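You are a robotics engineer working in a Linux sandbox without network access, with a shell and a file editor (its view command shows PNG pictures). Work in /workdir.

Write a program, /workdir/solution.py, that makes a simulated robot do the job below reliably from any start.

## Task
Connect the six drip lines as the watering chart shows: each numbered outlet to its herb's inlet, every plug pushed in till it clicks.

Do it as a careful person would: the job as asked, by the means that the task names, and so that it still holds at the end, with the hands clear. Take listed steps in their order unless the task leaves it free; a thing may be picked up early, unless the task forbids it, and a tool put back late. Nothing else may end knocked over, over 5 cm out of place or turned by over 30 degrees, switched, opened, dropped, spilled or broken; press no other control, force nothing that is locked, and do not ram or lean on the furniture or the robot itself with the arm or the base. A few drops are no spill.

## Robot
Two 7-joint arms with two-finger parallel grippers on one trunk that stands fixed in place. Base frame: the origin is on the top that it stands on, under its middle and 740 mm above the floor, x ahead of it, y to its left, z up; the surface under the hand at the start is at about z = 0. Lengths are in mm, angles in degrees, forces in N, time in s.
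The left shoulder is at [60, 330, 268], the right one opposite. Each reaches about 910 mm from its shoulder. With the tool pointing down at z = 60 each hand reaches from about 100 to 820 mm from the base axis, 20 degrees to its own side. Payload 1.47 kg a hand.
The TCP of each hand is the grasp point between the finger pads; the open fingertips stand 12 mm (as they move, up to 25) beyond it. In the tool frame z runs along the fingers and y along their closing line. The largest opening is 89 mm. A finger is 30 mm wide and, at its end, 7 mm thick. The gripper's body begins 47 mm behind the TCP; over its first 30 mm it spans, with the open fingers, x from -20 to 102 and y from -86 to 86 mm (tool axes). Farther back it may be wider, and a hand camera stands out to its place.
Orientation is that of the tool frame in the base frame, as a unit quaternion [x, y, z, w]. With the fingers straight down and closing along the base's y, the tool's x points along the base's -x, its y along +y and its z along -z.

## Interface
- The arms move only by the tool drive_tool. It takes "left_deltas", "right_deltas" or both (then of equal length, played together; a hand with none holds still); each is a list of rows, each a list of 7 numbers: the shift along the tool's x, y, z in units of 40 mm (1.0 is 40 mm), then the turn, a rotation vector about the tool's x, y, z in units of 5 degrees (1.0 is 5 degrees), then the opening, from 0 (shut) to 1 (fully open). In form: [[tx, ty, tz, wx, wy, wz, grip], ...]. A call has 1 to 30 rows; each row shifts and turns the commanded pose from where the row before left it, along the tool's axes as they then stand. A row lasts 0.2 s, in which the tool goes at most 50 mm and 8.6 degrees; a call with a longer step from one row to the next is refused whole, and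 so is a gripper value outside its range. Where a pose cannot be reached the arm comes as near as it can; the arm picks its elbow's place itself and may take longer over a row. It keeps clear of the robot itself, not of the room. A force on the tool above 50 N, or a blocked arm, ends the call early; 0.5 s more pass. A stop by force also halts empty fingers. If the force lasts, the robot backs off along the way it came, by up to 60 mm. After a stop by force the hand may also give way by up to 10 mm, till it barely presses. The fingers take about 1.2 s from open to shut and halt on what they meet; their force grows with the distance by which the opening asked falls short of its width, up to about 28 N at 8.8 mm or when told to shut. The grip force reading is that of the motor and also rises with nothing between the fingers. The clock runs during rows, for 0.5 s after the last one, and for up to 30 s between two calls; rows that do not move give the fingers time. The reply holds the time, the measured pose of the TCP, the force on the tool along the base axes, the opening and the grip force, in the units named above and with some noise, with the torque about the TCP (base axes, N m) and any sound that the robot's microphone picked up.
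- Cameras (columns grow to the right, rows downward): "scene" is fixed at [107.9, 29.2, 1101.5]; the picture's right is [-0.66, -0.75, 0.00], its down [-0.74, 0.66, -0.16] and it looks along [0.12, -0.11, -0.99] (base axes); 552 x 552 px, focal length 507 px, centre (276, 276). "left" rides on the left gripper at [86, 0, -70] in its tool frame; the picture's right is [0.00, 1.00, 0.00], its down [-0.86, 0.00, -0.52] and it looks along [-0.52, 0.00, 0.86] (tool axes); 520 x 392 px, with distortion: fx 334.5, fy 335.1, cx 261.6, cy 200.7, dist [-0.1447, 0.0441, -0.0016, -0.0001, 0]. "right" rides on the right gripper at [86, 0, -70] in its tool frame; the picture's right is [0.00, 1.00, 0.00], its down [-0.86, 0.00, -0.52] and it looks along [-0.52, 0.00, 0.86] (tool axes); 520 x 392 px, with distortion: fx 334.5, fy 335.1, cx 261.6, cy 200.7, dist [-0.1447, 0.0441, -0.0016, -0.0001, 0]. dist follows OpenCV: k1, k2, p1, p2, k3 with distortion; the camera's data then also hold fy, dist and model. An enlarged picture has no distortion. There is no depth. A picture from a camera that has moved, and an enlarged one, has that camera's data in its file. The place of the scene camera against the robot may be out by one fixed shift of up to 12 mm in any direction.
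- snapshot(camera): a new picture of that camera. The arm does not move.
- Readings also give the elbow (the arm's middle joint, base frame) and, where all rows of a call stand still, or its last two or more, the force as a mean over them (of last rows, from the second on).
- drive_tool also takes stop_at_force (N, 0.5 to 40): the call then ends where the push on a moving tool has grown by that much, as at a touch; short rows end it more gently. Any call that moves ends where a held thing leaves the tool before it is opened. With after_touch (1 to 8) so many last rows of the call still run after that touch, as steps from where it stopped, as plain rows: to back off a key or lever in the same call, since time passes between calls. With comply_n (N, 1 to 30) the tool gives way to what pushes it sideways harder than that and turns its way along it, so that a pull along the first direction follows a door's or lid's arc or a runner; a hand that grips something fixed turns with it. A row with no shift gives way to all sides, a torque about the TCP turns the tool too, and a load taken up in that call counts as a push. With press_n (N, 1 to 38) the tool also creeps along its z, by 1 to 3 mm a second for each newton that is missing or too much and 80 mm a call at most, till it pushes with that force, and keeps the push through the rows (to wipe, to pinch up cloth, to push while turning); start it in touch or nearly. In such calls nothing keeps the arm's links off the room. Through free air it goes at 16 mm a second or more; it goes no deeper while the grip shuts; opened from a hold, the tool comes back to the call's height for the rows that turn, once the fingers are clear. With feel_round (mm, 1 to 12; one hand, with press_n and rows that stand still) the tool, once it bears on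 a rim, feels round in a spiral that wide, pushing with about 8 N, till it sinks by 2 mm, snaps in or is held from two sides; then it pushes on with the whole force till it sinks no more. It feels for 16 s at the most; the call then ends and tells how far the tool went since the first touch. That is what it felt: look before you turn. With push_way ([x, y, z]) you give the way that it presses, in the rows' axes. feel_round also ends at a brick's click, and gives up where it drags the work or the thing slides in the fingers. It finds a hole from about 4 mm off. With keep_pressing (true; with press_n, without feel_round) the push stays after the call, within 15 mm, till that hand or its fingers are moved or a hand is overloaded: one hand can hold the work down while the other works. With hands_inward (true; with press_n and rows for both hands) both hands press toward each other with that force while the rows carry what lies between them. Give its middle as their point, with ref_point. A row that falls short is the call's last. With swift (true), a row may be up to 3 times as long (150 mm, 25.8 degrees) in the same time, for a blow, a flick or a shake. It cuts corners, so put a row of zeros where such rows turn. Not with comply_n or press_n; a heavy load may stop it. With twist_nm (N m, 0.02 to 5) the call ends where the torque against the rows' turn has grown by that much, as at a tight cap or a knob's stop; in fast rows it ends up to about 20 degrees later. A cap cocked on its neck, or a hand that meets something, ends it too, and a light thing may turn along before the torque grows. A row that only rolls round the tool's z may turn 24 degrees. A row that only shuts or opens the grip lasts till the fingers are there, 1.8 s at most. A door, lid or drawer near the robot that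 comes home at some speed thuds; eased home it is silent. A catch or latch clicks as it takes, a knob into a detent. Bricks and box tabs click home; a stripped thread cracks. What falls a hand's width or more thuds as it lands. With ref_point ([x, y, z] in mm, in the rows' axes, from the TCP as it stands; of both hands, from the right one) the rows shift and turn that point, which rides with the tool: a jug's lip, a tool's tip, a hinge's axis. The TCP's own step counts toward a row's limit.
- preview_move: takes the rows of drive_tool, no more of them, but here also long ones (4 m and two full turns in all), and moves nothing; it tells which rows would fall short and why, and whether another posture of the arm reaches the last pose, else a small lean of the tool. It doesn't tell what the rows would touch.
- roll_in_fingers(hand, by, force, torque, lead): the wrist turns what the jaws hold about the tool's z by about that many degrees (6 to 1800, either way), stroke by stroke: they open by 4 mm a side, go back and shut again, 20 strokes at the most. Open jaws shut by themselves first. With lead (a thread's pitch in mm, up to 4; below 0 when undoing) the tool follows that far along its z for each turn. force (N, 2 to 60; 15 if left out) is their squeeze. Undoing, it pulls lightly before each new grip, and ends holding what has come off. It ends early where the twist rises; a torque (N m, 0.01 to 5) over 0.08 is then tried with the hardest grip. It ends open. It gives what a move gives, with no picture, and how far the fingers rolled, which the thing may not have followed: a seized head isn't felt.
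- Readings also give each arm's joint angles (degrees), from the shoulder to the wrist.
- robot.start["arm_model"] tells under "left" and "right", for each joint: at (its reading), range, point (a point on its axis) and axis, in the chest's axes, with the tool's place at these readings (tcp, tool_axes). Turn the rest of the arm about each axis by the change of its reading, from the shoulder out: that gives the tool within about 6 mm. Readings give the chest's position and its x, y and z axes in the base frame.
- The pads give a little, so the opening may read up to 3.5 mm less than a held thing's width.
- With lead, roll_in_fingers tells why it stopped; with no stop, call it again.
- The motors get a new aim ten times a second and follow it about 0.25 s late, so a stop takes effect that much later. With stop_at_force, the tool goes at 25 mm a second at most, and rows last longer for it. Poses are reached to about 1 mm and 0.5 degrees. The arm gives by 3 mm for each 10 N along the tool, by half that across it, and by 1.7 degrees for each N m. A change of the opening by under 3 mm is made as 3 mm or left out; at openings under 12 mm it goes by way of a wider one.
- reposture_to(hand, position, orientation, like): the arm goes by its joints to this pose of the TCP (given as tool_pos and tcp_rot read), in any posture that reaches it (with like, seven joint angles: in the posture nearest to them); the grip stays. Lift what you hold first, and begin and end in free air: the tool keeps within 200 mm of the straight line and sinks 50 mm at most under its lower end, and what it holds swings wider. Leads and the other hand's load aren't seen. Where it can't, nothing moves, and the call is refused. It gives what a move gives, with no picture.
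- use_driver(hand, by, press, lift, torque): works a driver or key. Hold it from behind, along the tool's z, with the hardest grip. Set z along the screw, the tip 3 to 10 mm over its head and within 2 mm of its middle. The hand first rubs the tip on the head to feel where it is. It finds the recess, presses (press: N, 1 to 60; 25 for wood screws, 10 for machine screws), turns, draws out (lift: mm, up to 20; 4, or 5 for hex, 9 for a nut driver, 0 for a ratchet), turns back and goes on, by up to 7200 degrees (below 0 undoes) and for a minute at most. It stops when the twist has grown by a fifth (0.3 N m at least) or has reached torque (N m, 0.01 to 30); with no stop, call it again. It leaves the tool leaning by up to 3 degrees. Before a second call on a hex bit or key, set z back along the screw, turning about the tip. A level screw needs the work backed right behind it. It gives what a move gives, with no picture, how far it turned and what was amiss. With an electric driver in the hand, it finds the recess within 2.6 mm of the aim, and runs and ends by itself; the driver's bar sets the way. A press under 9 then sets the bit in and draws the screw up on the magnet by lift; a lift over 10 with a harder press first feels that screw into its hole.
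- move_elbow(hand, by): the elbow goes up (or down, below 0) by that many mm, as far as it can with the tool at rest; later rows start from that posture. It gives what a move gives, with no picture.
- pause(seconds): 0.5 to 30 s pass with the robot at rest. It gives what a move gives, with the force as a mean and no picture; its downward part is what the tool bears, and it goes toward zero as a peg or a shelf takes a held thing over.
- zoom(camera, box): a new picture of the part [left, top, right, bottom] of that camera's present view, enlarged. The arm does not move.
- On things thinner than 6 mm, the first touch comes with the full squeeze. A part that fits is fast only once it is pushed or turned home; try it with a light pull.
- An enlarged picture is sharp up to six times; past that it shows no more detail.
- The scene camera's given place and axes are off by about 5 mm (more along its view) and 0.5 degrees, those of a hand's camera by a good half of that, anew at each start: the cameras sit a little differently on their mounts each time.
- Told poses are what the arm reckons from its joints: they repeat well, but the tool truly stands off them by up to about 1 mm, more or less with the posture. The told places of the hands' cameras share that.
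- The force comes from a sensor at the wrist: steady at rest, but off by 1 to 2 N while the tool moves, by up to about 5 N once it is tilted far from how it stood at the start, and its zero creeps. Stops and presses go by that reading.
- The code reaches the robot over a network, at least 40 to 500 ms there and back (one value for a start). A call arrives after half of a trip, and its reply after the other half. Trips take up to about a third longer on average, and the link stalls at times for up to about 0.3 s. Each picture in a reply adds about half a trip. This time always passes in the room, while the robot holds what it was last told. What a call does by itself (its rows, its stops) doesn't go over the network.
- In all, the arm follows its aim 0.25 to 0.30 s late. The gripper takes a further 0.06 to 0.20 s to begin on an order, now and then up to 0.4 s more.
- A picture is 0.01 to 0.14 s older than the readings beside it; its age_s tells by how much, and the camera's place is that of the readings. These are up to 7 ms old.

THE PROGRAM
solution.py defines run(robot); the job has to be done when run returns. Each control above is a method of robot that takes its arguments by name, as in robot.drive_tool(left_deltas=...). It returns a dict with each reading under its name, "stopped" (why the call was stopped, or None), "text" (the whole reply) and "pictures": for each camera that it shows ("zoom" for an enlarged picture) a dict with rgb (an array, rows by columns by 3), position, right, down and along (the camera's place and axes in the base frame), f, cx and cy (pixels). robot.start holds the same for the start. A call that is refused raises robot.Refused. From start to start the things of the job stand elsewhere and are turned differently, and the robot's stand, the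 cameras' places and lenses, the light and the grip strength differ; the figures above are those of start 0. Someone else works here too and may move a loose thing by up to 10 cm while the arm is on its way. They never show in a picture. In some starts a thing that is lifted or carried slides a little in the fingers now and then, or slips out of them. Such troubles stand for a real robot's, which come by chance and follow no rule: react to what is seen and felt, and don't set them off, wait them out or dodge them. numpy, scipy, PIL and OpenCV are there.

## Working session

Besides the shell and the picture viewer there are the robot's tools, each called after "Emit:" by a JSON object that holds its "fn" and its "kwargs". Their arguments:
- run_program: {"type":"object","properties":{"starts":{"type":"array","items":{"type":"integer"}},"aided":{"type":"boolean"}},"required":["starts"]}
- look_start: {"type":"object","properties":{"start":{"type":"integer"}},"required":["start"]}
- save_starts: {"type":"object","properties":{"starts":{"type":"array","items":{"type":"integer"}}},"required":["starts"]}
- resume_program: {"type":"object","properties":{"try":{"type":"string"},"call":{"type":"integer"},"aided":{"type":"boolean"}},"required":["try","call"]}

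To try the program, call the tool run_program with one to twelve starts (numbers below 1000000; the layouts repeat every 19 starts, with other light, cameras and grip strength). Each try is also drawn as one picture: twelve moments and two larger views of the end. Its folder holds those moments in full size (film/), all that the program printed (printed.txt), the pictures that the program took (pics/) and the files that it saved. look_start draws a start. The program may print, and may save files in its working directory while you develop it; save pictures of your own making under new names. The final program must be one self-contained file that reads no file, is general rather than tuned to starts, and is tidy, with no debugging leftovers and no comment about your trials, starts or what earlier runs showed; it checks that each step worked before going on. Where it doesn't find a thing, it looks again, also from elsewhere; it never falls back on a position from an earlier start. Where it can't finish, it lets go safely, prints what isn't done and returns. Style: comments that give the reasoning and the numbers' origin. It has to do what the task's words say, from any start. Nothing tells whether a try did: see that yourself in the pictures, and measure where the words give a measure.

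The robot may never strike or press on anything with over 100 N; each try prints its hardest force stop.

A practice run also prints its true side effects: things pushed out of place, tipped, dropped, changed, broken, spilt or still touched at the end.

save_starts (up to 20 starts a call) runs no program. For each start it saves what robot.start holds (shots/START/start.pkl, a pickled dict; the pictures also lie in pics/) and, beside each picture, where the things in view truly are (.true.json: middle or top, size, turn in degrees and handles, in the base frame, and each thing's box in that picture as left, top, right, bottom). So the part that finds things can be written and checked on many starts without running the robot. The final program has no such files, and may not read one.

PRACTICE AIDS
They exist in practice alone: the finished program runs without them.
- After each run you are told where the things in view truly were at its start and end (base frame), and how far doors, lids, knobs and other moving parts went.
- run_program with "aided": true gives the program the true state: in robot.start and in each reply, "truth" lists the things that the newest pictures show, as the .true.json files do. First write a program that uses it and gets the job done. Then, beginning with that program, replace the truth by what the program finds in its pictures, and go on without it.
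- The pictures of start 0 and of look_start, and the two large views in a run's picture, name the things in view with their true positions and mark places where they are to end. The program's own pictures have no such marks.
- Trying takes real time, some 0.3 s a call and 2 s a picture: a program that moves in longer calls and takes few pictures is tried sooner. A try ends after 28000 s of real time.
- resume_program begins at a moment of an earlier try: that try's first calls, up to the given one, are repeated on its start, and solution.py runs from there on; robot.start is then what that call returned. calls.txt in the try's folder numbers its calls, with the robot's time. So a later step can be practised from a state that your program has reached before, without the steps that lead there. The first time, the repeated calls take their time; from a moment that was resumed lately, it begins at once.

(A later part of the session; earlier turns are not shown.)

```bash
cd /workdir && cat src/g_work.py src/h_job.py
```

```text
# ----------------------------------------------------------- handling one plug

def grip_pose(centre, yaw, pitch=0.0):
    """The tool pose that holds a plug with its body's middle there."""
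    local = (GRIP_BACK * heading(0) - GRIP_UP * UP) @ attitude(0, TILT)
    axes = attitude(yaw, TILT + pitch)
    return centre - axes @ local, axes


def raised(pose, by):
    return pose[0] + by * UP, pose[1]


def look_pose(hand, point, yaw):
    """The camera nearly above a point and clear of the fingers, so that the ground on both sides shows."""
    return hand.pose_for_eye(point - 60 * heading(yaw) + 170 * UP, attitude(yaw, 3))


def examine(hand, plug):
    """Find a plug again from close by: (plug, plan of its surroundings). It may have been moved meanwhile."""
    view = hand.zoom(plug.centre, 55)
    plan = Plan(view, plug.centre - 70, plug.centre + 70, LYING)
    found = [p for p in plan.plugs(plug.colour) if np.linalg.norm(p.centre - plug.centre) < 30]
    if not found:
        raise Setback(f"the {plug.colour} plug is not where it was seen")
    return fit_plug([view], max(found, key=lambda p: p.clarity), [2, 2, 3, 5, 5, 12]), plan


def pick(hand, plug, above):
    """Take a lying plug by its body and lift it."""
    # A second, lower view gives the height: the plug may be lying on another line.
    hand.move(raised(grip_pose(plug.centre, plug.yaw), 32))
    plug = fit_plug([above, hand.zoom(plug.centre, 28)], plug, [2, 2, 3, 3, 5, 12])
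    print('pick', plug.centre, 'yaw %.1f pitch %.1f roll %.1f clarity %.2f' % (plug.yaw, plug.pitch, plug.roll, plug.clarity), hand.joints)  #DBG
    if plug.clarity < 1.8:
        raise Setback(f"the {plug.colour} plug does not show clearly")
    grip = grip_pose(plug.centre, plug.yaw, np.clip(plug.pitch, -20, 5))
    hand.move(raised(grip, 18), step=10)
    hand.drive(raised(grip, -1), step=3, stop_at_force=3)
    short = hand.position[2] - grip[0][2]
    print('short %.1f' % short, hand.position - grip[0], hand.force)  #DBG
    # The pads have to reach below the body's widest edge, or it squirts out from under them.
    if short > 2.5:
        raise Setback(f"a finger came down on something beside the {plug.colour} plug")
    hand.set_opening(0)
    hold = Hold(hand, plug)
    hold.carry(raised(hand.pose, CARRY - plug.centre[2]))
    return hold


class Hold:
    """A plug in a hand."""

    def __init__(self, hand, plug):
        self.hand, self.pose = hand, hand.pose
        position, axes = self.pose
        # Closing, the pads centre the plug and turn it along themselves.
        flatten = np.eye(3) - np.outer(axes[:, 1], axes[:, 1])
        self.seen = replace(plug, centre=position + flatten @ (plug.centre - position),
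                            axis=unit(flatten @ plug.axis))
        self.check()

    @property
    def plug(self):
        return self.seen.carried(self.pose, self.hand.pose)

    def check(self):
        # The body is 14 to 16.2 mm wide, as it is turned.
        if not 12.5 < self.hand.opening < 17.5:
            raise Setback(f"the {self.seen.colour} plug is not in the fingers")

    def pose_for(self, centre, yaw):
        """The tool pose that holds the plug level, with its middle there."""
        position, axes = self.pose
        along = self.seen.axis @ axes
        wanted = attitude(yaw, np.degrees(np.arctan2(along[2], -along[0])))
        return centre - wanted @ ((self.seen.centre - position) @ axes), wanted

    def facing(self, hole, axis, depth):
        """The tool pose with the plug's nose so deep in a hole (below 0: before it)."""
        return self.pose_for(hole + (depth - NOSE - BODY_HALF) * axis, yaw_of(axis))

    def carry(self, *poses, **options):
        self.hand.move(*poses, step=20, turn=6, **options)
        self.check()

    def measure(self, view):
        """See how the plug lies in the fingers by now."""
        before = self.plug
        # The opening tells the roll but for its sign; the pads give by 0.25 mm.
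        roll = np.degrees(np.arccos(np.clip((self.hand.opening + 0.25) / (2 * BODY_RADIUS), 0.866, 1)))
        guess = replace(before, roll=30.0 if roll > 20 else 0.0)
        self.seen, self.pose = fit_plug([view], guess, [3, 0.4, 2, 0.7, 6, 5]), self.hand.pose
        p = self.seen; print('in hand', p.centre - before.centre, 'tip', p.tip - before.tip, 'yaw %.1f pitch %.1f roll %.1f clarity %.2f opening %.1f' % (p.yaw - before.yaw, p.pitch - before.pitch, p.roll, p.clarity, self.hand.opening))  #DBG
        return np.linalg.norm(self.seen.tip - before.tip)

    def depth(self, hole, axis):
        return float((self.plug.tip - hole) @ axis)

    def ease(self, rest):
        """Give way till the hand feels no more than it did at rest, so that nothing springs."""
        for _ in range(6):
            load = self.hand.force - rest
            if np.linalg.norm(load) < 2:
                break
            self.hand.shift(load * GIVE, step=5)

    def enter(self, hole, axis):
        """Put the nose into the hole as far as the catch, feeling for the hole if it lands on the rim."""
        hand = self.hand
        self.carry(self.facing(hole, axis, -4))
        hand.drive(self.facing(hole, axis, 4.5), step=2, stop_at_force=2.5)
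        print('entered %.1f' % self.depth(hole, axis), self.plug.tip - hole, hand.force, bool(hand.link.state['stopped']))  #DBG
        if self.depth(hole, axis) < 2.8:
            hand.drive(rest=2, press_n=10, feel_round=4, push_way=(axis @ hand.axes).tolist())
            print('felt %.1f' % self.depth(hole, axis), self.plug.tip - hole, hand.force, hand.link.state['stopped'])  #DBG
        return self.depth(hole, axis) >= 2.8

    def push_home(self, hole, axis, rest):
        """Push harder step by step till the plug clicks."""
        hand = self.hand
        axes = self.facing(hole, axis, 0)[1]
        for _ in range(16):
            load = hand.force - rest
            push = -load @ axis
            print('   push %.1f' % self.depth(hole, axis), load, turn_between(axes, hand.axes))  #DBG
            # Beyond the nose's length the plug is only sliding back through the fingers.
            if "snap" in hand.link.sounds or push > HARDEST_PUSH or self.depth(hole, axis) > NOSE + 3.5:
                break
            # Under load the arm bends sideways too; steer so that the push stays straight.
            if not hand.drive((hand.position + 2.5 * axis + (load + push * axis) * GIVE, axes), step=2):
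                break
        return "snap" in hand.link.sounds

    def insert(self, socket):
        """Aim by a picture of both plug and socket, and push the plug in. True if it clicked."""
        hand, axis = self.hand, socket.axis
        for _ in range(3):
            self.carry(self.facing(socket.centre, axis, -STAND_OFF))
            view = hand.zoom([self.plug.centre - BODY_HALF * axis, socket.centre], 13)
            if self.measure(view) < 2.5:
                break
        hole, clarity = fit_ring([view], socket.centre, axis, 0.8)
        print('ring', hole - socket.centre, 'clarity %.2f' % clarity, hand.joints)  #DBG
        if np.linalg.norm(hole - socket.centre) > 4:
            hole = socket.centre
        rest = hand.force
        hand.link.sounds = ""
        clicked = self.enter(hole, axis) and self.push_home(hole, axis, rest)
        self.ease(rest)
        print('clicked', clicked, 'depth %.1f' % self.depth(hole, axis), self.plug.tip - hole, hand.force - rest)  #DBG
        if not clicked:
            hand.shift(-(STAND_OFF + self.depth(hole, axis)) * axis, step=4)
        return clicked


def let_go(hand, opening=GRIP_OPENING):
    """Open just enough to pass the neighbours, and rise clear."""
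    hand.set_opening(opening)
    hand.shift(-50 * hand.axes[:, 2], step=15)


def is_seated(socket, view):
    """Whether the picture shows the socket's plug with its body against the face."""
    plug = fit_plug([view], Plug(socket.colour, socket.seat, socket.axis), [2.5, 0.7, 0.7, 1, 1, 12])
    print('seated?', socket.name, socket.colour, plug.centre - socket.seat, 'clarity %.2f' % plug.clarity)  #DBG
    return plug.clarity > 1.5 and abs((plug.centre - socket.seat) @ socket.axis) < 3.5


# --------------------------------------------------------------- the whole job

@dataclass
class Step:
    cost: float
    plug: Plug
    socket: Socket = None          # None: the plug first has to be pulled to where it can be taken
    hand: Hand = None
    folded: bool = False


class Job:
    def __init__(self, robot):
        self.link = Link(robot)
        self.hands = {1: Hand(self.link, "left"), -1: Hand(self.link, "right")}
        self.sockets = []
        self.middle = None         # of the outlets
        self.plans = {}            # the newest plan of each side
        self.loose = {1: [], -1: []}
        self.failed = []           # steps that went wrong

    def use(self, side):
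        """A hand to work with. One arm works at a time; the other waits off to its side."""
        other = self.hands[-side]
        other.travel(other.parking)
        return self.hands[side]

    def side_of(self, point):
        return 1 if point[1] > self.middle[1] else -1

    def is_clear(self, pose):
        """Whether the hand keeps off the boxes' faces and, above them, off the plants 23 mm farther back."""
        x, _, z = (pose[0] + HAND_CORNERS @ pose[1].T - self.middle).T
        return bool((x < np.where(z > 70, 21, -1.5)).all())

    # ---- looking

    def survey(self, stagger):
        """Find the sockets along the whole front, and read from the chart which belong together."""
        views = []
        for side in (-1, 1):
            hand = self.use(side)
            hand.asked, hand.mount_error = FULL_OPENING, np.zeros(3)
            own = []
            # 155 mm apart, so that each socket is in two pictures at least. The outer
            # views turn outward with the arm, which spares the last joint.
            for y in (535, 380, 225, 70):
                aim = np.array([440 + stagger, side * (y - stagger), 230])
                yaw = side * max(side * yaw_of(aim - hand.foot) + 5, 0)
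                hand.travel(hand.pose_for_eye(aim - 200 * heading(yaw), attitude(yaw, 22)))
                own.append((hand.snapshot(), hand.axes))
            hand.mount_error = mount_error(hand.camera, [view for view, _ in own])
            print('mount', hand.mount_error)  #DBG
            for view, axes in own:
                view.eye += axes @ hand.mount_error
                views.append(view)
        sockets = make_sockets(find_rings(views), views)
        if not any(socket.is_outlet for socket in sockets):
            raise Setback("no outlets were found")
        self.middle = np.mean([socket.centre for socket in sockets if socket.is_outlet], 0)
        # The chart stands on the back of the outlets' box.
        hand.travel(hand.pose_for_eye(self.middle + [-250, stagger, 330], attitude(0, 40)))
        pair_sockets(sockets, read_chart(hand.snapshot(), self.middle + [95, 0, 55]), views)
        self.sockets = sockets
        for s in sockets: print(s.name, s.centre, '%.1f' % yaw_of(s.axis), s.partner.name)  #DBG

    def look_over(self, side, back=0.0):
        """Find the loose plugs on one side of the outlets, looking from so much farther back."""
        hand = self.use(side)
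        hand.asked = GRIP_OPENING
        centre = at_height(self.middle + [-150 - back, side * (200 + back), 0], LYING)
        # The camera keeps to the inside of the arm's foot and looks outward from there.
        eye = np.array([135.0, np.clip(centre[1], -190, 190), 370.0])
        roll = np.degrees(np.arctan2(centre[1] - eye[1], eye[2]))
        hand.travel(hand.pose_for_eye(eye, attitude(0, -back / 8, roll)))
        half = np.array([160, 265, 0])
        view = hand.zoom([centre + half * [i, j, 0] for i in (1, -1) for j in (1, -1)])
        plan = self.plans[side] = Plan(view, centre - half - 30, centre + half + 30, LYING)
        self.loose[side] = [plug for colour in COLOURS for plug in plan.plugs(colour)
                            if plug.centre[0] < self.middle[0] - 6
                            and side * (plug.centre[1] - self.middle[1]) > -15
                            and np.linalg.norm(plug.centre - hand.foot) > 95]
        print('loose', side, [(p.colour, int(p.centre[0]), int(p.centre[1]), round(p.yaw), round(p.clarity, 2), round(plan.crowding(p), 2)) for p in self.loose[side]])  #DBG

    def inspect(self):
        """Look at every plug that was put in, and strike off those that are not home any more."""
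        for i in range(0, len(self.sockets), 3):
            group = [socket for socket in self.sockets[i:i + 3] if socket.colour]
            if group:
                seats = np.array([socket.seat for socket in group])
                hand = self.use(self.side_of(seats[0]))
                hand.asked = FULL_OPENING
                hand.fold(False)
                hand.travel(hand.pose_for_eye(seats.mean(0) + [-140, 0, 175], attitude(0, TILT)))
                view = hand.zoom(seats, 35)
                for socket in group:
                    if not is_seated(socket, view):
                        socket.colour = None

    # ---- choosing

    def sockets_for(self, plug):
        """The sockets that this plug may go to, each with a cost that sets the order of the work.

        The lines lie staggered. First the ends that stick out go to outlets,
        which bares the other ends. A left end takes the left socket of its pair,
        so no line has to be turned round. Far outlets come first, as the lines
        taken last lie at the arm's foot, and a folded wrist does not reach far.
        """
        used = [socket for socket in self.sockets if socket.colour == plug.colour]
        if used:
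            return [(10, socket.partner) for socket in used if not socket.partner.colour]
        side, outer = self.side_of(plug.centre), True
        others = [other for other in self.loose[1] + self.loose[-1]
                  if other.colour == plug.colour and np.linalg.norm(other.centre - plug.centre) > 30]
        if others:
            other = max(others, key=lambda p: p.clarity)
            side = np.sign(plug.centre[1] - other.centre[1])
            outer = side == self.side_of((plug.centre + other.centre) / 2)
        return [(14 * (not outer) + 8 * (not s.is_outlet) + side * (s.centre[1] - self.middle[1]) / 400, s)
                for s in self.sockets
                if not s.colour and not s.partner.colour and side * (s.centre[1] - s.partner.centre[1]) > 0]

    def steps_for(self, plug, plan):
        failed = [step for step in self.failed
                  if step.plug.colour == plug.colour and np.linalg.norm(step.plug.centre - plug.centre) < 12]
        # The line nearest to the sockets goes first: then each later one comes to lie on top.
        cost = (-plug.centre[0] / 40 + 30 * (plan.crowding(plug) > CROWDED) + 12 * len(failed)
                + 200 * max(0.75 - plug.clarity, 0))
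        grip = grip_pose(plug.centre, plug.yaw)
        for order, socket in self.sockets_for(plug):
            yield Step(cost + order + 40, plug)
            if not self.is_clear(grip):
                continue
            for hand, folded in itertools.product(self.hands.values(), (False, True)):
                # A folded wrist stands 130 mm out beyond the hand, where the tallest plant may be.
                if folded and plug.centre[0] > self.middle[0] - 130:
                    continue
                effort = hand.effort([grip, grip_pose(socket.seat, yaw_of(socket.axis))], folded)
                again = sum(step.hand is hand and step.folded == folded for step in failed)
                yield Step(cost + order + effort / 10 + 5 * again + 10 * len(failed), plug, socket, hand, folded)

    def choose(self):
        """The best next step, by a fresh look at its side; None if no plug that is wanted can be found."""
        fresh = set()
        while True:
            steps = [(step, side) for side in self.plans for plug in self.loose[side]
                     for step in self.steps_for(plug, self.plans[side])]
            step, side = min(steps, key=lambda item: item[0].cost, default=(None, 0))
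            # A poor step is taken only when both sides are known to offer no better.
            wanted = {side} if step and step.cost < 15 and len(self.plans) == 2 else {1, -1}
            if wanted <= fresh:
                return step
            side = min(wanted - fresh, key=lambda s: self.hands[s].is_at(self.hands[s].parking))
            self.look_over(side)
            fresh.add(side)

    def free_spot(self, plug, yaw, pulled=None):
        """The nearest place in easy reach where the plug would lie with room round it."""
        plan = self.plans[self.side_of(plug.centre)]
        spots = plan.points[::4, ::4][plan.seen[::4, ::4]]
        spots = spots[(spots[:, 0] > self.middle[0] - 240) & (spots[:, 0] < self.middle[0] - 90)]
        shifts = (spots - plug.centre) * [1, 1, 0]
        others = plan.taken - plan.masks[plug.colour]
        cost = (np.linalg.norm(shifts, axis=1) / 100 + 10 * (np.linalg.norm(shifts, axis=1) < 20)
                + 30 * plan.share(others, spots, heading(yaw), np.arange(-36, 29, 4), np.arange(-24, 25, 4)))
        if pulled is not None:
            cost += 2 * np.maximum(0.7 - unit(shifts) @ pulled, 0)
        for spot in spots[np.argsort(cost)]:
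            if self.is_clear(grip_pose(spot + 15 * heading(0), yaw)):
                return spot
        raise Setback("there is no free place on the mat")

    # ---- doing

    def pull_free(self, plug):
        """Take the line as near to its plug as the fingers fit, and bring the plug to a free place."""
        plan = self.plans[self.side_of(plug.centre)]

        def pinch(place, way):
            return at_height(place, MAT + FINGER_REACH), attitude(yaw_of(way))

        for place, way in plan.holds_on_line(plug.colour, plug.centre, 36, 200):
            efforts = [(hand.effort([pinch(place, way)], folded), hand.side, folded)
                       for hand in self.hands.values() for folded in (False, True)
                       if not (folded and place[0] > self.middle[0] - 130)]
            effort, side, folded = min(efforts)
            if effort < np.inf and self.is_clear(pinch(place + 5 * heading(0), way)):
                break
        else:
            raise Setback(f"the fingers fit nowhere round the {plug.colour} line")
        hand = self.use(side)
        hand.asked = LINE_OPENING
        hand.fold(folded)
        hand.travel(look_pose(hand, place, yaw_of(way)))
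        close = Plan(hand.zoom(place, 55), place - 60, place + 60, MAT + LINE_RADIUS)
        holds = close.holds_on_line(plug.colour, place, 0, 30)
        if not holds:
            raise Setback(f"the fingers do not fit round the {plug.colour} line")
        place, way = holds[0][0], holds[0][1] * np.sign(holds[0][1] @ way)
        grip = pinch(place, way)
        hand.move(raised(grip, 22))
        hand.drive(raised(grip, -2.5), step=3, stop_at_force=3)
        hand.set_opening(LINE_RADIUS)
        print('pinched', place, hand.position, hand.opening)  #DBG
        if not 1.3 * LINE_RADIUS < hand.opening < 2.5 * LINE_RADIUS:
            raise Setback(f"the {plug.colour} line is not in the fingers")
        # A short end is stiff and goes where the hand goes; a long one can only be pulled.
        far = np.linalg.norm(place - plug.centre) > 65
        shift = at_height(self.free_spot(plug, plug.yaw, -way if far else None) - plug.centre, 0)
        print('shift', shift)  #DBG
        goal = hand.position + shift, hand.axes
        hand.drive(raised(hand.pose, 25), raised(goal, 25), raised(goal, 4), step=10, stop_at_force=5)
        let_go(hand, LINE_OPENING)

    def connect(self, step):
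        hand, socket = self.use(step.hand.side), step.socket
        hand.asked = GRIP_OPENING
        hand.fold(step.folded)
        hand.travel(look_pose(hand, step.plug.centre, step.plug.yaw))
        plug, plan = examine(hand, step.plug)
        print('close', plug.centre, 'yaw %.1f pitch %.1f roll %.1f clarity %.2f crowding %.2f' % (plug.yaw, plug.pitch, plug.roll, plug.clarity, plan.crowding(plug)))  #DBG
        grip = grip_pose(plug.centre, plug.yaw)
        if plan.crowding(plug) > CROWDED or not self.is_clear(grip):
            return self.pull_free(plug)
        # The plug is turned on its way to a place before the socket where the hand has room.
        staging = at_height(socket.seat - 90 * socket.axis, CARRY), yaw_of(socket.axis)
        if not hand.reaches(grip, raised(grip, CARRY), grip_pose(*staging), grip_pose(socket.centre, staging[1])):
            raise Setback(f"the {hand.name} arm cannot bring the {plug.colour} plug to its socket")
        hold = pick(hand, plug, plan.view)
        try:
            # A line that is plugged in at its other end must not be tugged: 5 N may pull a plug out.
            guard = {"stop_at_force": 4} if socket.partner.colour else {}
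            hold.carry(*hand.sweep(hand.pose, hold.pose_for(*staging)), **guard)
            if not any(hold.insert(socket) for _ in range(3)):
                raise Setback(f"the {plug.colour} plug did not click into {socket.name}")
        except Setback:
            self.lay_down(hold)
            raise
        socket.colour = plug.colour
        let_go(hand)
        if not is_seated(socket, hand.zoom(socket.seat, 30)):
            socket.colour = None
            raise Setback(f"the {plug.colour} plug did not stay in {socket.name}")

    def lay_down(self, hold):
        """Put a plug back on the mat, so that it can be taken afresh."""
        hold.check()
        plug, hand = hold.plug, hold.hand
        pose = hold.pose_for(self.free_spot(plug, plug.yaw), plug.yaw)
        hand.drive(raised(pose, 35), step=10, stop_at_force=5)
        hand.drive((at_height(hand.position, pose[0][2]), hand.axes), step=4, stop_at_force=3)

    def recover(self):
        """After a setback: hands open and up, whatever they were doing."""
        for hand in self.hands.values():
            if hand.position[2] < 110:
                let_go(hand, max(hand.opening + 5, GRIP_OPENING) if hand.asked < 10 else hand.asked)

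    def work(self):
        for hand in self.hands.values():
            # The hands may start above the plants: up first, then back.
            x, y, z = hand.position
            hand.move((np.array([x, y, max(z, 300)]), hand.axes),
                      (np.array([min(x, hand.foot[0] + LANE + 40), y, 320]), hand.axes))
        for stagger in (0, 25, -25):
            try:
                self.survey(stagger)
                break
            except Setback as setback:
                print(f"Looking again: {setback}.")
        for _ in range(4 * len(self.sockets)):
            step = None
            try:
                if all(socket.colour for socket in self.sockets) or "pop" in self.link.sounds:
                    self.link.sounds = ""
                    self.inspect()
                    if all(socket.colour for socket in self.sockets):
                        return
                step = self.choose()
                if not step:
                    return
                print('STEP t=%.0f' % self.link.state['time'], '%.1f' % step.cost, step.plug.colour, step.plug.centre, step.socket and (step.socket.name, step.hand.name, step.folded))  #DBG
                if step.socket:
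                    self.connect(step)
                else:
                    self.pull_free(step.plug)
            except Setback as setback:
                print(f"Trying again: {setback}.")
                self.failed += [step] if step else []
                self.recover()
                self.n = getattr(self, 'n', 0) + 1  #DBG
                if self.n > MAXFAIL: return  #DBG


def run(robot):
    job = Job(robot)
    try:
        job.work()
        for hand in job.hands.values():
            hand.travel(hand.parking)
    except Setback as setback:
        print(f"Stopped: {setback}.")
    empty = [socket.name for socket in job.sockets if not socket.colour]
    if not job.sockets:
        print("Not done: the sockets or the chart could not be made out, so no line is connected.")
    elif empty:
        print(f"Not done: no plug is in {', '.join(empty)}.")
    else:
        print("All six lines are connected as the chart shows.")
```

```bash
cd /workdir && cat src/f_plug.py dev/rec.py dev/lg.py dev/ed.py dev/pics.py dev/calls.py
```

```text
# ------------------------------------------------------------ plugs and lines

@dataclass(eq=False)
class Plug:
    colour: str
    centre: np.ndarray
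    axis: np.ndarray               # toward the nose
    roll: float = 0.0              # 0 with a flat side down
    clarity: float = 0.0           # how well the pictures bear this pose out

    @property
    def yaw(self):
        return yaw_of(self.axis)

    @property
    def pitch(self):
        return float(np.degrees(np.arcsin(self.axis[2])))

    @property
    def tip(self):
        return self.centre + (BODY_HALF + NOSE) * self.axis

    def carried(self, before, after):
        """This plug after the tool that holds it went from one pose to another."""
        turn = after[1] @ before[1].T
        return replace(self, centre=after[0] + turn @ (self.centre - before[0]), axis=turn @ self.axis)


def disc(radius):
    return cv2.getStructuringElement(cv2.MORPH_ELLIPSE, (2 * radius + 1, 2 * radius + 1))


def balanced(rgb):
    """The picture without its colour cast, taking the mat, table and fingers as grey."""
    pixels = rgb.reshape(-1, 3)
    top = pixels.max(1)
    grey = pixels[(pixels.min(1) > 0.7 * top) & (top > 30) & (top < 245)]
    return rgb / np.median(grey / grey.mean(1, keepdims=True), 0) if len(grey) else rgb


class Plan:
    """A picture redrawn as seen from above, in squares of 1 mm, with a mask for each line's colour."""

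    def __init__(self, view, low, high, z):
        self.view, self.z = view, z
        self.corner = np.round(low[:2])
        x, y = np.meshgrid(np.arange(self.corner[0], high[0]), np.arange(self.corner[1], high[1]))
        self.points = np.stack([x, y, np.full_like(x, z)], -1)
        self.seen = view.sees(self.points)
        rgb = balanced(sample(blur(view.rgb, 0.6), view.project(self.points)))
        hue, purity, light = cv2.split(cv2.cvtColor(rgb, cv2.COLOR_RGB2HSV))
        nearest = np.argmin([np.abs(wrap(hue - h)) for h in HUES.values()], 0)
        chroma = purity * light
        vivid = (purity > 0.2) & (chroma > np.maximum(28, 0.4 * cv2.dilate(chroma, np.ones((5, 5)))))
        masks = {}
        for i, colour in enumerate(HUES):
            mask = vivid & (nearest == i)
            # A glint bleaches a plug's top face: light gaps in a colour belong to it.
            closed = cv2.morphologyEx(np.uint8(mask), cv2.MORPH_CLOSE, np.ones((9, 9))) > 0
            masks[colour] = mask | (closed & ~vivid & (light > blur(light, 3)))
        # White is what is narrow and clearly lighter than the ground around it.
        pale = np.uint8(np.clip(rgb.min(2), 0, 255))
        ground = np.maximum(cv2.morphologyEx(blur(pale, 1.5), cv2.MORPH_OPEN, np.ones((25, 25))),
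                            cv2.medianBlur(pale, 51))
        masks["white"] = ((purity < 0.2) & (pale > ground + np.maximum(0.25 * (255 - ground), 14))
                          & ~np.any(list(masks.values()), 0))
        self.masks = {colour: np.float32(mask & self.seen) for colour, mask in masks.items()}
        self.taken = np.max(list(self.masks.values()), 0)

    def at(self, image, points):
        return sample(image, points[..., :2] - self.corner)

    def share(self, mask, centres, axes, along, aside):
        """How much of a grid of points, laid out about each centre and axis, lies in the mask."""
        a, b = (np.ravel(v)[:, None] for v in np.meshgrid(along, aside))
        axes = np.reshape(axes, (-1, 1, 3))
        return self.at(mask, np.reshape(centres, (-1, 1, 3)) + a * axes + b * np.cross(UP, axes)).mean(1)

    def plugs(self, colour):
        """Thick pieces of one colour that end on one side and go on thinly on the other."""
        mask = self.masks[colour]
        thick = cv2.distanceTransform(np.uint8(mask), cv2.DIST_L2, 3)
        spots = self.points[(thick > 5) & (thick < 13) & (thick > cv2.dilate(thick, np.ones((5, 5))) - 1)]
        if not len(spots):
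            return []
        ways = np.array([heading(yaw) for yaw in range(0, 360, 8)])
        centres, axes = np.repeat(spots, len(ways), 0), np.tile(ways, (len(spots), 1))
        soft = blur(mask, 1.0)

        def share(along, aside):
            return self.share(soft, centres, axes, along, aside)

        fit = (share([-11, -6, 0, 6, 11], [-5.5, 0, 5.5]) + 0.5 * share([-17, -21, -25], [0]) - 0.5
               - 0.6 * share([17, 21, 25], [-3, 0, 3]) - 0.4 * share([-17, -21, -25], [-7.5, 7.5])
               - 0.4 * share([-9, 0, 9], [-12, 12]))
        found = []
        while fit.max() > 0.5:
            best = fit.argmax()
            found.append(Plug(colour, centres[best], axes[best], clarity=float(fit[best])))
            fit[np.linalg.norm(centres - centres[best], axis=1) < 24] = 0
        return found

    def crowding(self, plug):
        """How much of the ground under the worse of the two fingers is taken."""
        own, along = self.masks[plug.colour], np.arange(-22, 5, 1.5)
        centre, axis = self.view.onto(plug.centre, self.z), heading(plug.yaw)
        return float(max(self.share(self.taken - own, centre, axis, along, side * np.arange(10.5, 16))[0]
                         + self.share(own, centre, axis, along, side * np.arange(14, 17))[0]
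                         for side in (1, -1)))

    def holds_on_line(self, colour, start, nearest, farthest):
        """Where the fingers fit round a line, so far along it from start: (place, way to start), nearest first."""
        own = self.masks[colour]
        # Widened, so that the line can be followed under those that cross it.
        line = cv2.dilate(own, disc(5))
        reached = line * (np.linalg.norm(self.points[..., :2] - start[:2], axis=-1) < 6)
        distance = np.zeros_like(own)
        for _ in range(0, farthest + 20, 3):
            distance += 3 * (reached == 0)
            reached = line * cv2.dilate(reached, disc(3))
        spots = self.points[(blur(own, 1.5) > 0.85) & (distance >= nearest) & (distance <= farthest)]
        if not len(spots):
            return []
        ways = np.array([heading(yaw) for yaw in range(0, 180, 6)])
        centres, axes = np.repeat(spots, len(ways), 0), np.tile(ways, (len(spots), 1))
        along = np.arange(-15, 16, 3)
        straight = self.share(blur(own, 1.5), centres, axes, along, [-1.5, 1.5])
        blocked = self.share(self.taken, centres, axes, along, [-12, -9.5, -7, 7, 9.5, 12])
        axes *= np.where(self.at(distance, centres + 9 * axes) > self.at(distance, centres - 9 * axes), -1, 1)[:, None]
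        cost = self.at(distance, centres) / 200 - straight + 10 * blocked
        return [(centres[i], axes[i]) for i in np.argsort(cost) if straight[i] > 0.7 and blocked[i] < 0.03]


def prism(poses):
    """Corners (n, 2 ends, 6, 3) and face normals (n, 8, 3) of plug bodies at (x, y, z, yaw, pitch, roll)."""
    frames = Rotation.from_euler("ZYX", poses[:, 3:] * [1, -1, 1], degrees=True).as_matrix()
    angles = np.radians(np.arange(0, 360, 30))
    spokes = np.stack([0 * angles, np.cos(angles), np.sin(angles)], 1)
    ends = np.array([[-1.0, 0, 0], [1.0, 0, 0]])
    corners = BODY_HALF * ends[:, None] + BODY_RADIUS * spokes[::2]
    return (poses[:, None, None, :3] + np.einsum("nij,ekj->neki", frames, corners),
            np.einsum("nij,kj->nki", frames, np.vstack([spokes[1::2], ends])))


def edge_match(view, image, gap, tint, poses):
    """How well the edges of bodies at these poses lie on edges in the picture, with the tint inside."""
    k = np.arange(6)
    # Each of the 18 edges as its two corners and the two faces that meet in it.
    first, second = np.r_[k, k, k + 6], np.r_[k + 6, (k + 1) % 6, (k + 1) % 6 + 6]
    face_a, face_b = np.r_[k, k, k], np.r_[(k - 1) % 6, 0 * k + 6, 0 * k + 7]
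    corners, normals = prism(poses)
    corners = corners.reshape(-1, 12, 3)
    facing = (normals * unit(view.eye - corners[:, np.r_[k, 0, 6]])).sum(-1)
    # Faces fade out as they turn away, so that the score has no jumps.
    shown = np.clip(0.5 + 4 * facing, 0, 1)
    a, b = shown[:, face_a], shown[:, face_b]
    step, length = across(view, image, corners[:, first], corners[:, second], poses[:, None, :3], gap, 5)
    edge = np.maximum(a, b) * np.arcsinh(np.linalg.norm(step, axis=-1) / 10)
    outline = np.abs(a - b) * np.arcsinh(np.maximum(step @ tint, 0) / 10)
    return (length * (edge + outline)).sum(1) / (length * np.maximum(a, b)).sum(1)


def fit_plug(views, plug, spread):
    """The plug's pose in the pictures, sought within about spread (mm and degrees) of the given one."""
    tint = np.full(3, 1 / 3)
    if plug.colour in HUES:
        tint = unit(np.cos(np.radians(HUES[plug.colour] - np.array([0, 120, 240]))))
    guess, spread = np.array([*plug.centre, plug.yaw, plug.pitch, plug.roll]), np.array(spread, float)
    scales = [view.focal[0] / np.linalg.norm(plug.centre - view.eye) for view in views]
    # The body looks the same every 60 degrees, so two rolls cover all where the roll is open.
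    fits = [(guess + [0, 0, 0, 0, 0, roll], 0) for roll in (0, 30) if roll < 3 * spread[5]]
    # From blurred to sharp (mm).
    for gap, reach in ((1.4, 1.0), (0.6, 0.5), (0.22, 0.2)):
        images = [blur(view.rgb, max(0.8 * gap * scale, 0.6)) for view, scale in zip(views, scales)]

        def score(poses):
            match = [edge_match(view, image, max(gap * scale, 0.8), tint, poses)
                     for view, image, scale in zip(views, images, scales)]
            off = np.abs(poses - guess) / spread
            # A blurred picture says little about depth and pitch: there the guess counts for more.
            return np.mean(match, 0) - 0.02 * gap ** 2 * (off[:, :5] ** 2).sum(1) - np.maximum(off - 3, 0).sum(1)

        fits = [search(score, pose, spread * reach, rounds=6, count=240) for pose, _ in fits]
        if reach == 1.0:
            fits.append((guess, 0))    # in case that the blurred picture misled
    pose, clarity = max(fits, key=lambda fit: fit[1])
    axis = np.cos(np.radians(pose[4])) * heading(pose[3]) + np.sin(np.radians(pose[4])) * UP
    return replace(plug, centre=pose[:3], axis=axis, roll=(pose[5] + 30) % 60 - 30, clarity=clarity)




# ---- development recorder
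import pickle as _pk, traceback as _tb
_run = run
class _Rec:
    def __init__(s, r):
        s.r = r; s.start = r.start; s.Refused = r.Refused; s.log = [('start', {}, s._pack(r.start))]
    def _pack(s, rep):
        rep = dict(rep)
        rep['pictures'] = {k: dict(v, rgb=cv2.imencode('.png', np.asarray(v['rgb'], np.uint8))[1]) for k, v in rep.get('pictures', {}).items()}
        return rep
    def __getattr__(s, name):
        def f(**k):
            try: rep = getattr(s.r, name)(**k)
            except s.r.Refused as e:
                s.log.append((name, k, {'refused': str(e)})); raise
            s.log.append((name, k, s._pack(rep))); s.last = rep
            return rep
        return f
def run(robot):
    r = _Rec(robot)
    import builtins
    globals()['print'] = lambda *a: builtins.print(f'[{len(r.log)-1}]', *a)
    np.set_printoptions(precision=1, suppress=True, linewidth=200)
    try: _run(r)
    except Exception: _tb.print_exc(); print(_tb.format_exc())
    finally:
        _pk.dump(r.log, open('log.pkl', 'wb'))
        builtins.print(' ' * 2600)
MAXFAIL = 3
import pickle, glob, cv2, numpy as np, sys, os
np.set_printoptions(precision=1, suppress=True, linewidth=200)
for _f in sorted(glob.glob('/workdir/src/*.py')): exec(compile(open(_f).read(),_f,'exec'))
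def getlog(run):
    return pickle.load(open(glob.glob(f'/workdir/runs/{run}')[0]+'/log.pkl','rb'))
def pic(entry):
    p=dict(list(entry[2]['pictures'].values())[0]); p['rgb']=cv2.imdecode(p['rgb'],1); return p
def save(name,rgb): cv2.imwrite('/workdir/pics/'+name,np.clip(rgb,0,255).astype(np.uint8)[:,:,::-1])
def grid(ims,cols):
    ims=list(ims)
    while len(ims)%cols: ims.append(ims[0]*0)
    return np.vstack([np.hstack(ims[i:i+cols]) for i in range(0,len(ims),cols)])
def state_before(L,i):
    while 'left_tool_pos' not in L[i][2]: i-=1
    return L[i][2]
def draw_plug(view,plug,im=None,col=(255,0,255),S=1):
    im=cv2.resize(view.rgb,None,fx=S,fy=S,interpolation=cv2.INTER_CUBIC) if im is None else im
    c,n=prism(np.array([[*plug.centre,plug.yaw,plug.pitch,plug.roll]])); uv=(view.project(c[0])+0.5)*S-0.5
    L=lambda a,b: cv2.line(im,tuple(int(round(v)) for v in a),tuple(int(round(v)) for v in b),col,1)
    for k in range(6):
        if n[0,k]@(view.eye-c[0,0,k])>0:
            L(uv[0,k],uv[1,k]); L(uv[0,(k+1)%6],uv[1,(k+1)%6]); L(uv[1,k],uv[1,(k+1)%6])
        L(uv[0,k],uv[0,(k+1)%6])
    L((view.project(plug.centre+13*plug.axis)+.5)*S-.5,(view.project(plug.tip)+.5)*S-.5)
    return im
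def plan_img(P):
    cols=dict(red=(255,0,0),orange=(255,128,0),yellow=(255,255,0),green=(0,200,0),blue=(0,80,255),white=(255,255,255))
    im=sum(P.masks[c][...,None]*np.float32(cols[c]) for c in cols)+40*P.seen[...,None]
    return np.ascontiguousarray(im,np.float32)
def middle(v,z=9):
    d=v.axes@np.r_[(v.size/2-v.centre)/v.focal,1]; return v.eye+d*(z-v.eye[2])/d[2]
def sub(f,*pairs):
    p='/workdir/src/'+f; s=open(p).read()
    for a,b in zip(pairs[::2],pairs[1::2]):
        if isinstance(a,tuple): a=s[s.index(a[0]):s.index(a[1],s.index(a[0]))]
        assert s.count(a)==1,(s.count(a),a)
        s=s.replace(a,b)
    open(p,'w').write(s)
exec(open('/workdir/dev/lg.py').read())
L=getlog(sys.argv[1]); cols=int(sys.argv[2]); ims=[]
for i in map(int,sys.argv[3:]):
    while not L[i][2].get('pictures'): i-=1
    im=cv2.resize(np.ascontiguousarray(pic(L[i])['rgb'][::-1,::-1]),(520,392)); cv2.putText(im,str(i),(3,14),0,0.5,(255,0,255),1); ims.append(im)
save('a.png',grid(ims,cols))
exec(open('/workdir/dev/lg.py').read())
L=getlog(sys.argv[1]); a,b=int(sys.argv[2]),int(sys.argv[3])
for i in range(a,min(b+1,len(L))):
    n,k,r=L[i]
    h='left' if 'left_deltas' in k else 'right' if 'right_deltas' in k else k.get('hand')
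    if h and h+'_tool_pos' in r:
        R=Rotation.from_quat(r[h+'_tcp_rot']).as_matrix()
        print(i,n[:5],h,len(k.get(h+'_deltas',[])),'t%.1f'%r['time'],np.array(r[h+'_tool_pos']),'yaw %.0f'%wrap(yaw_of(R[:,1])-90),np.round(r[h+'_joint angles']).astype(int),'F',np.array(r[h+'_ft_force']),'op',r[h+'_opening'],r.get('heard',''),(r['stopped'] or '')[:110])
    else: print(i,n,str(r.get('refused',''))[:200], r.get('text','')[:200] if n=='preview_move' else '')
```

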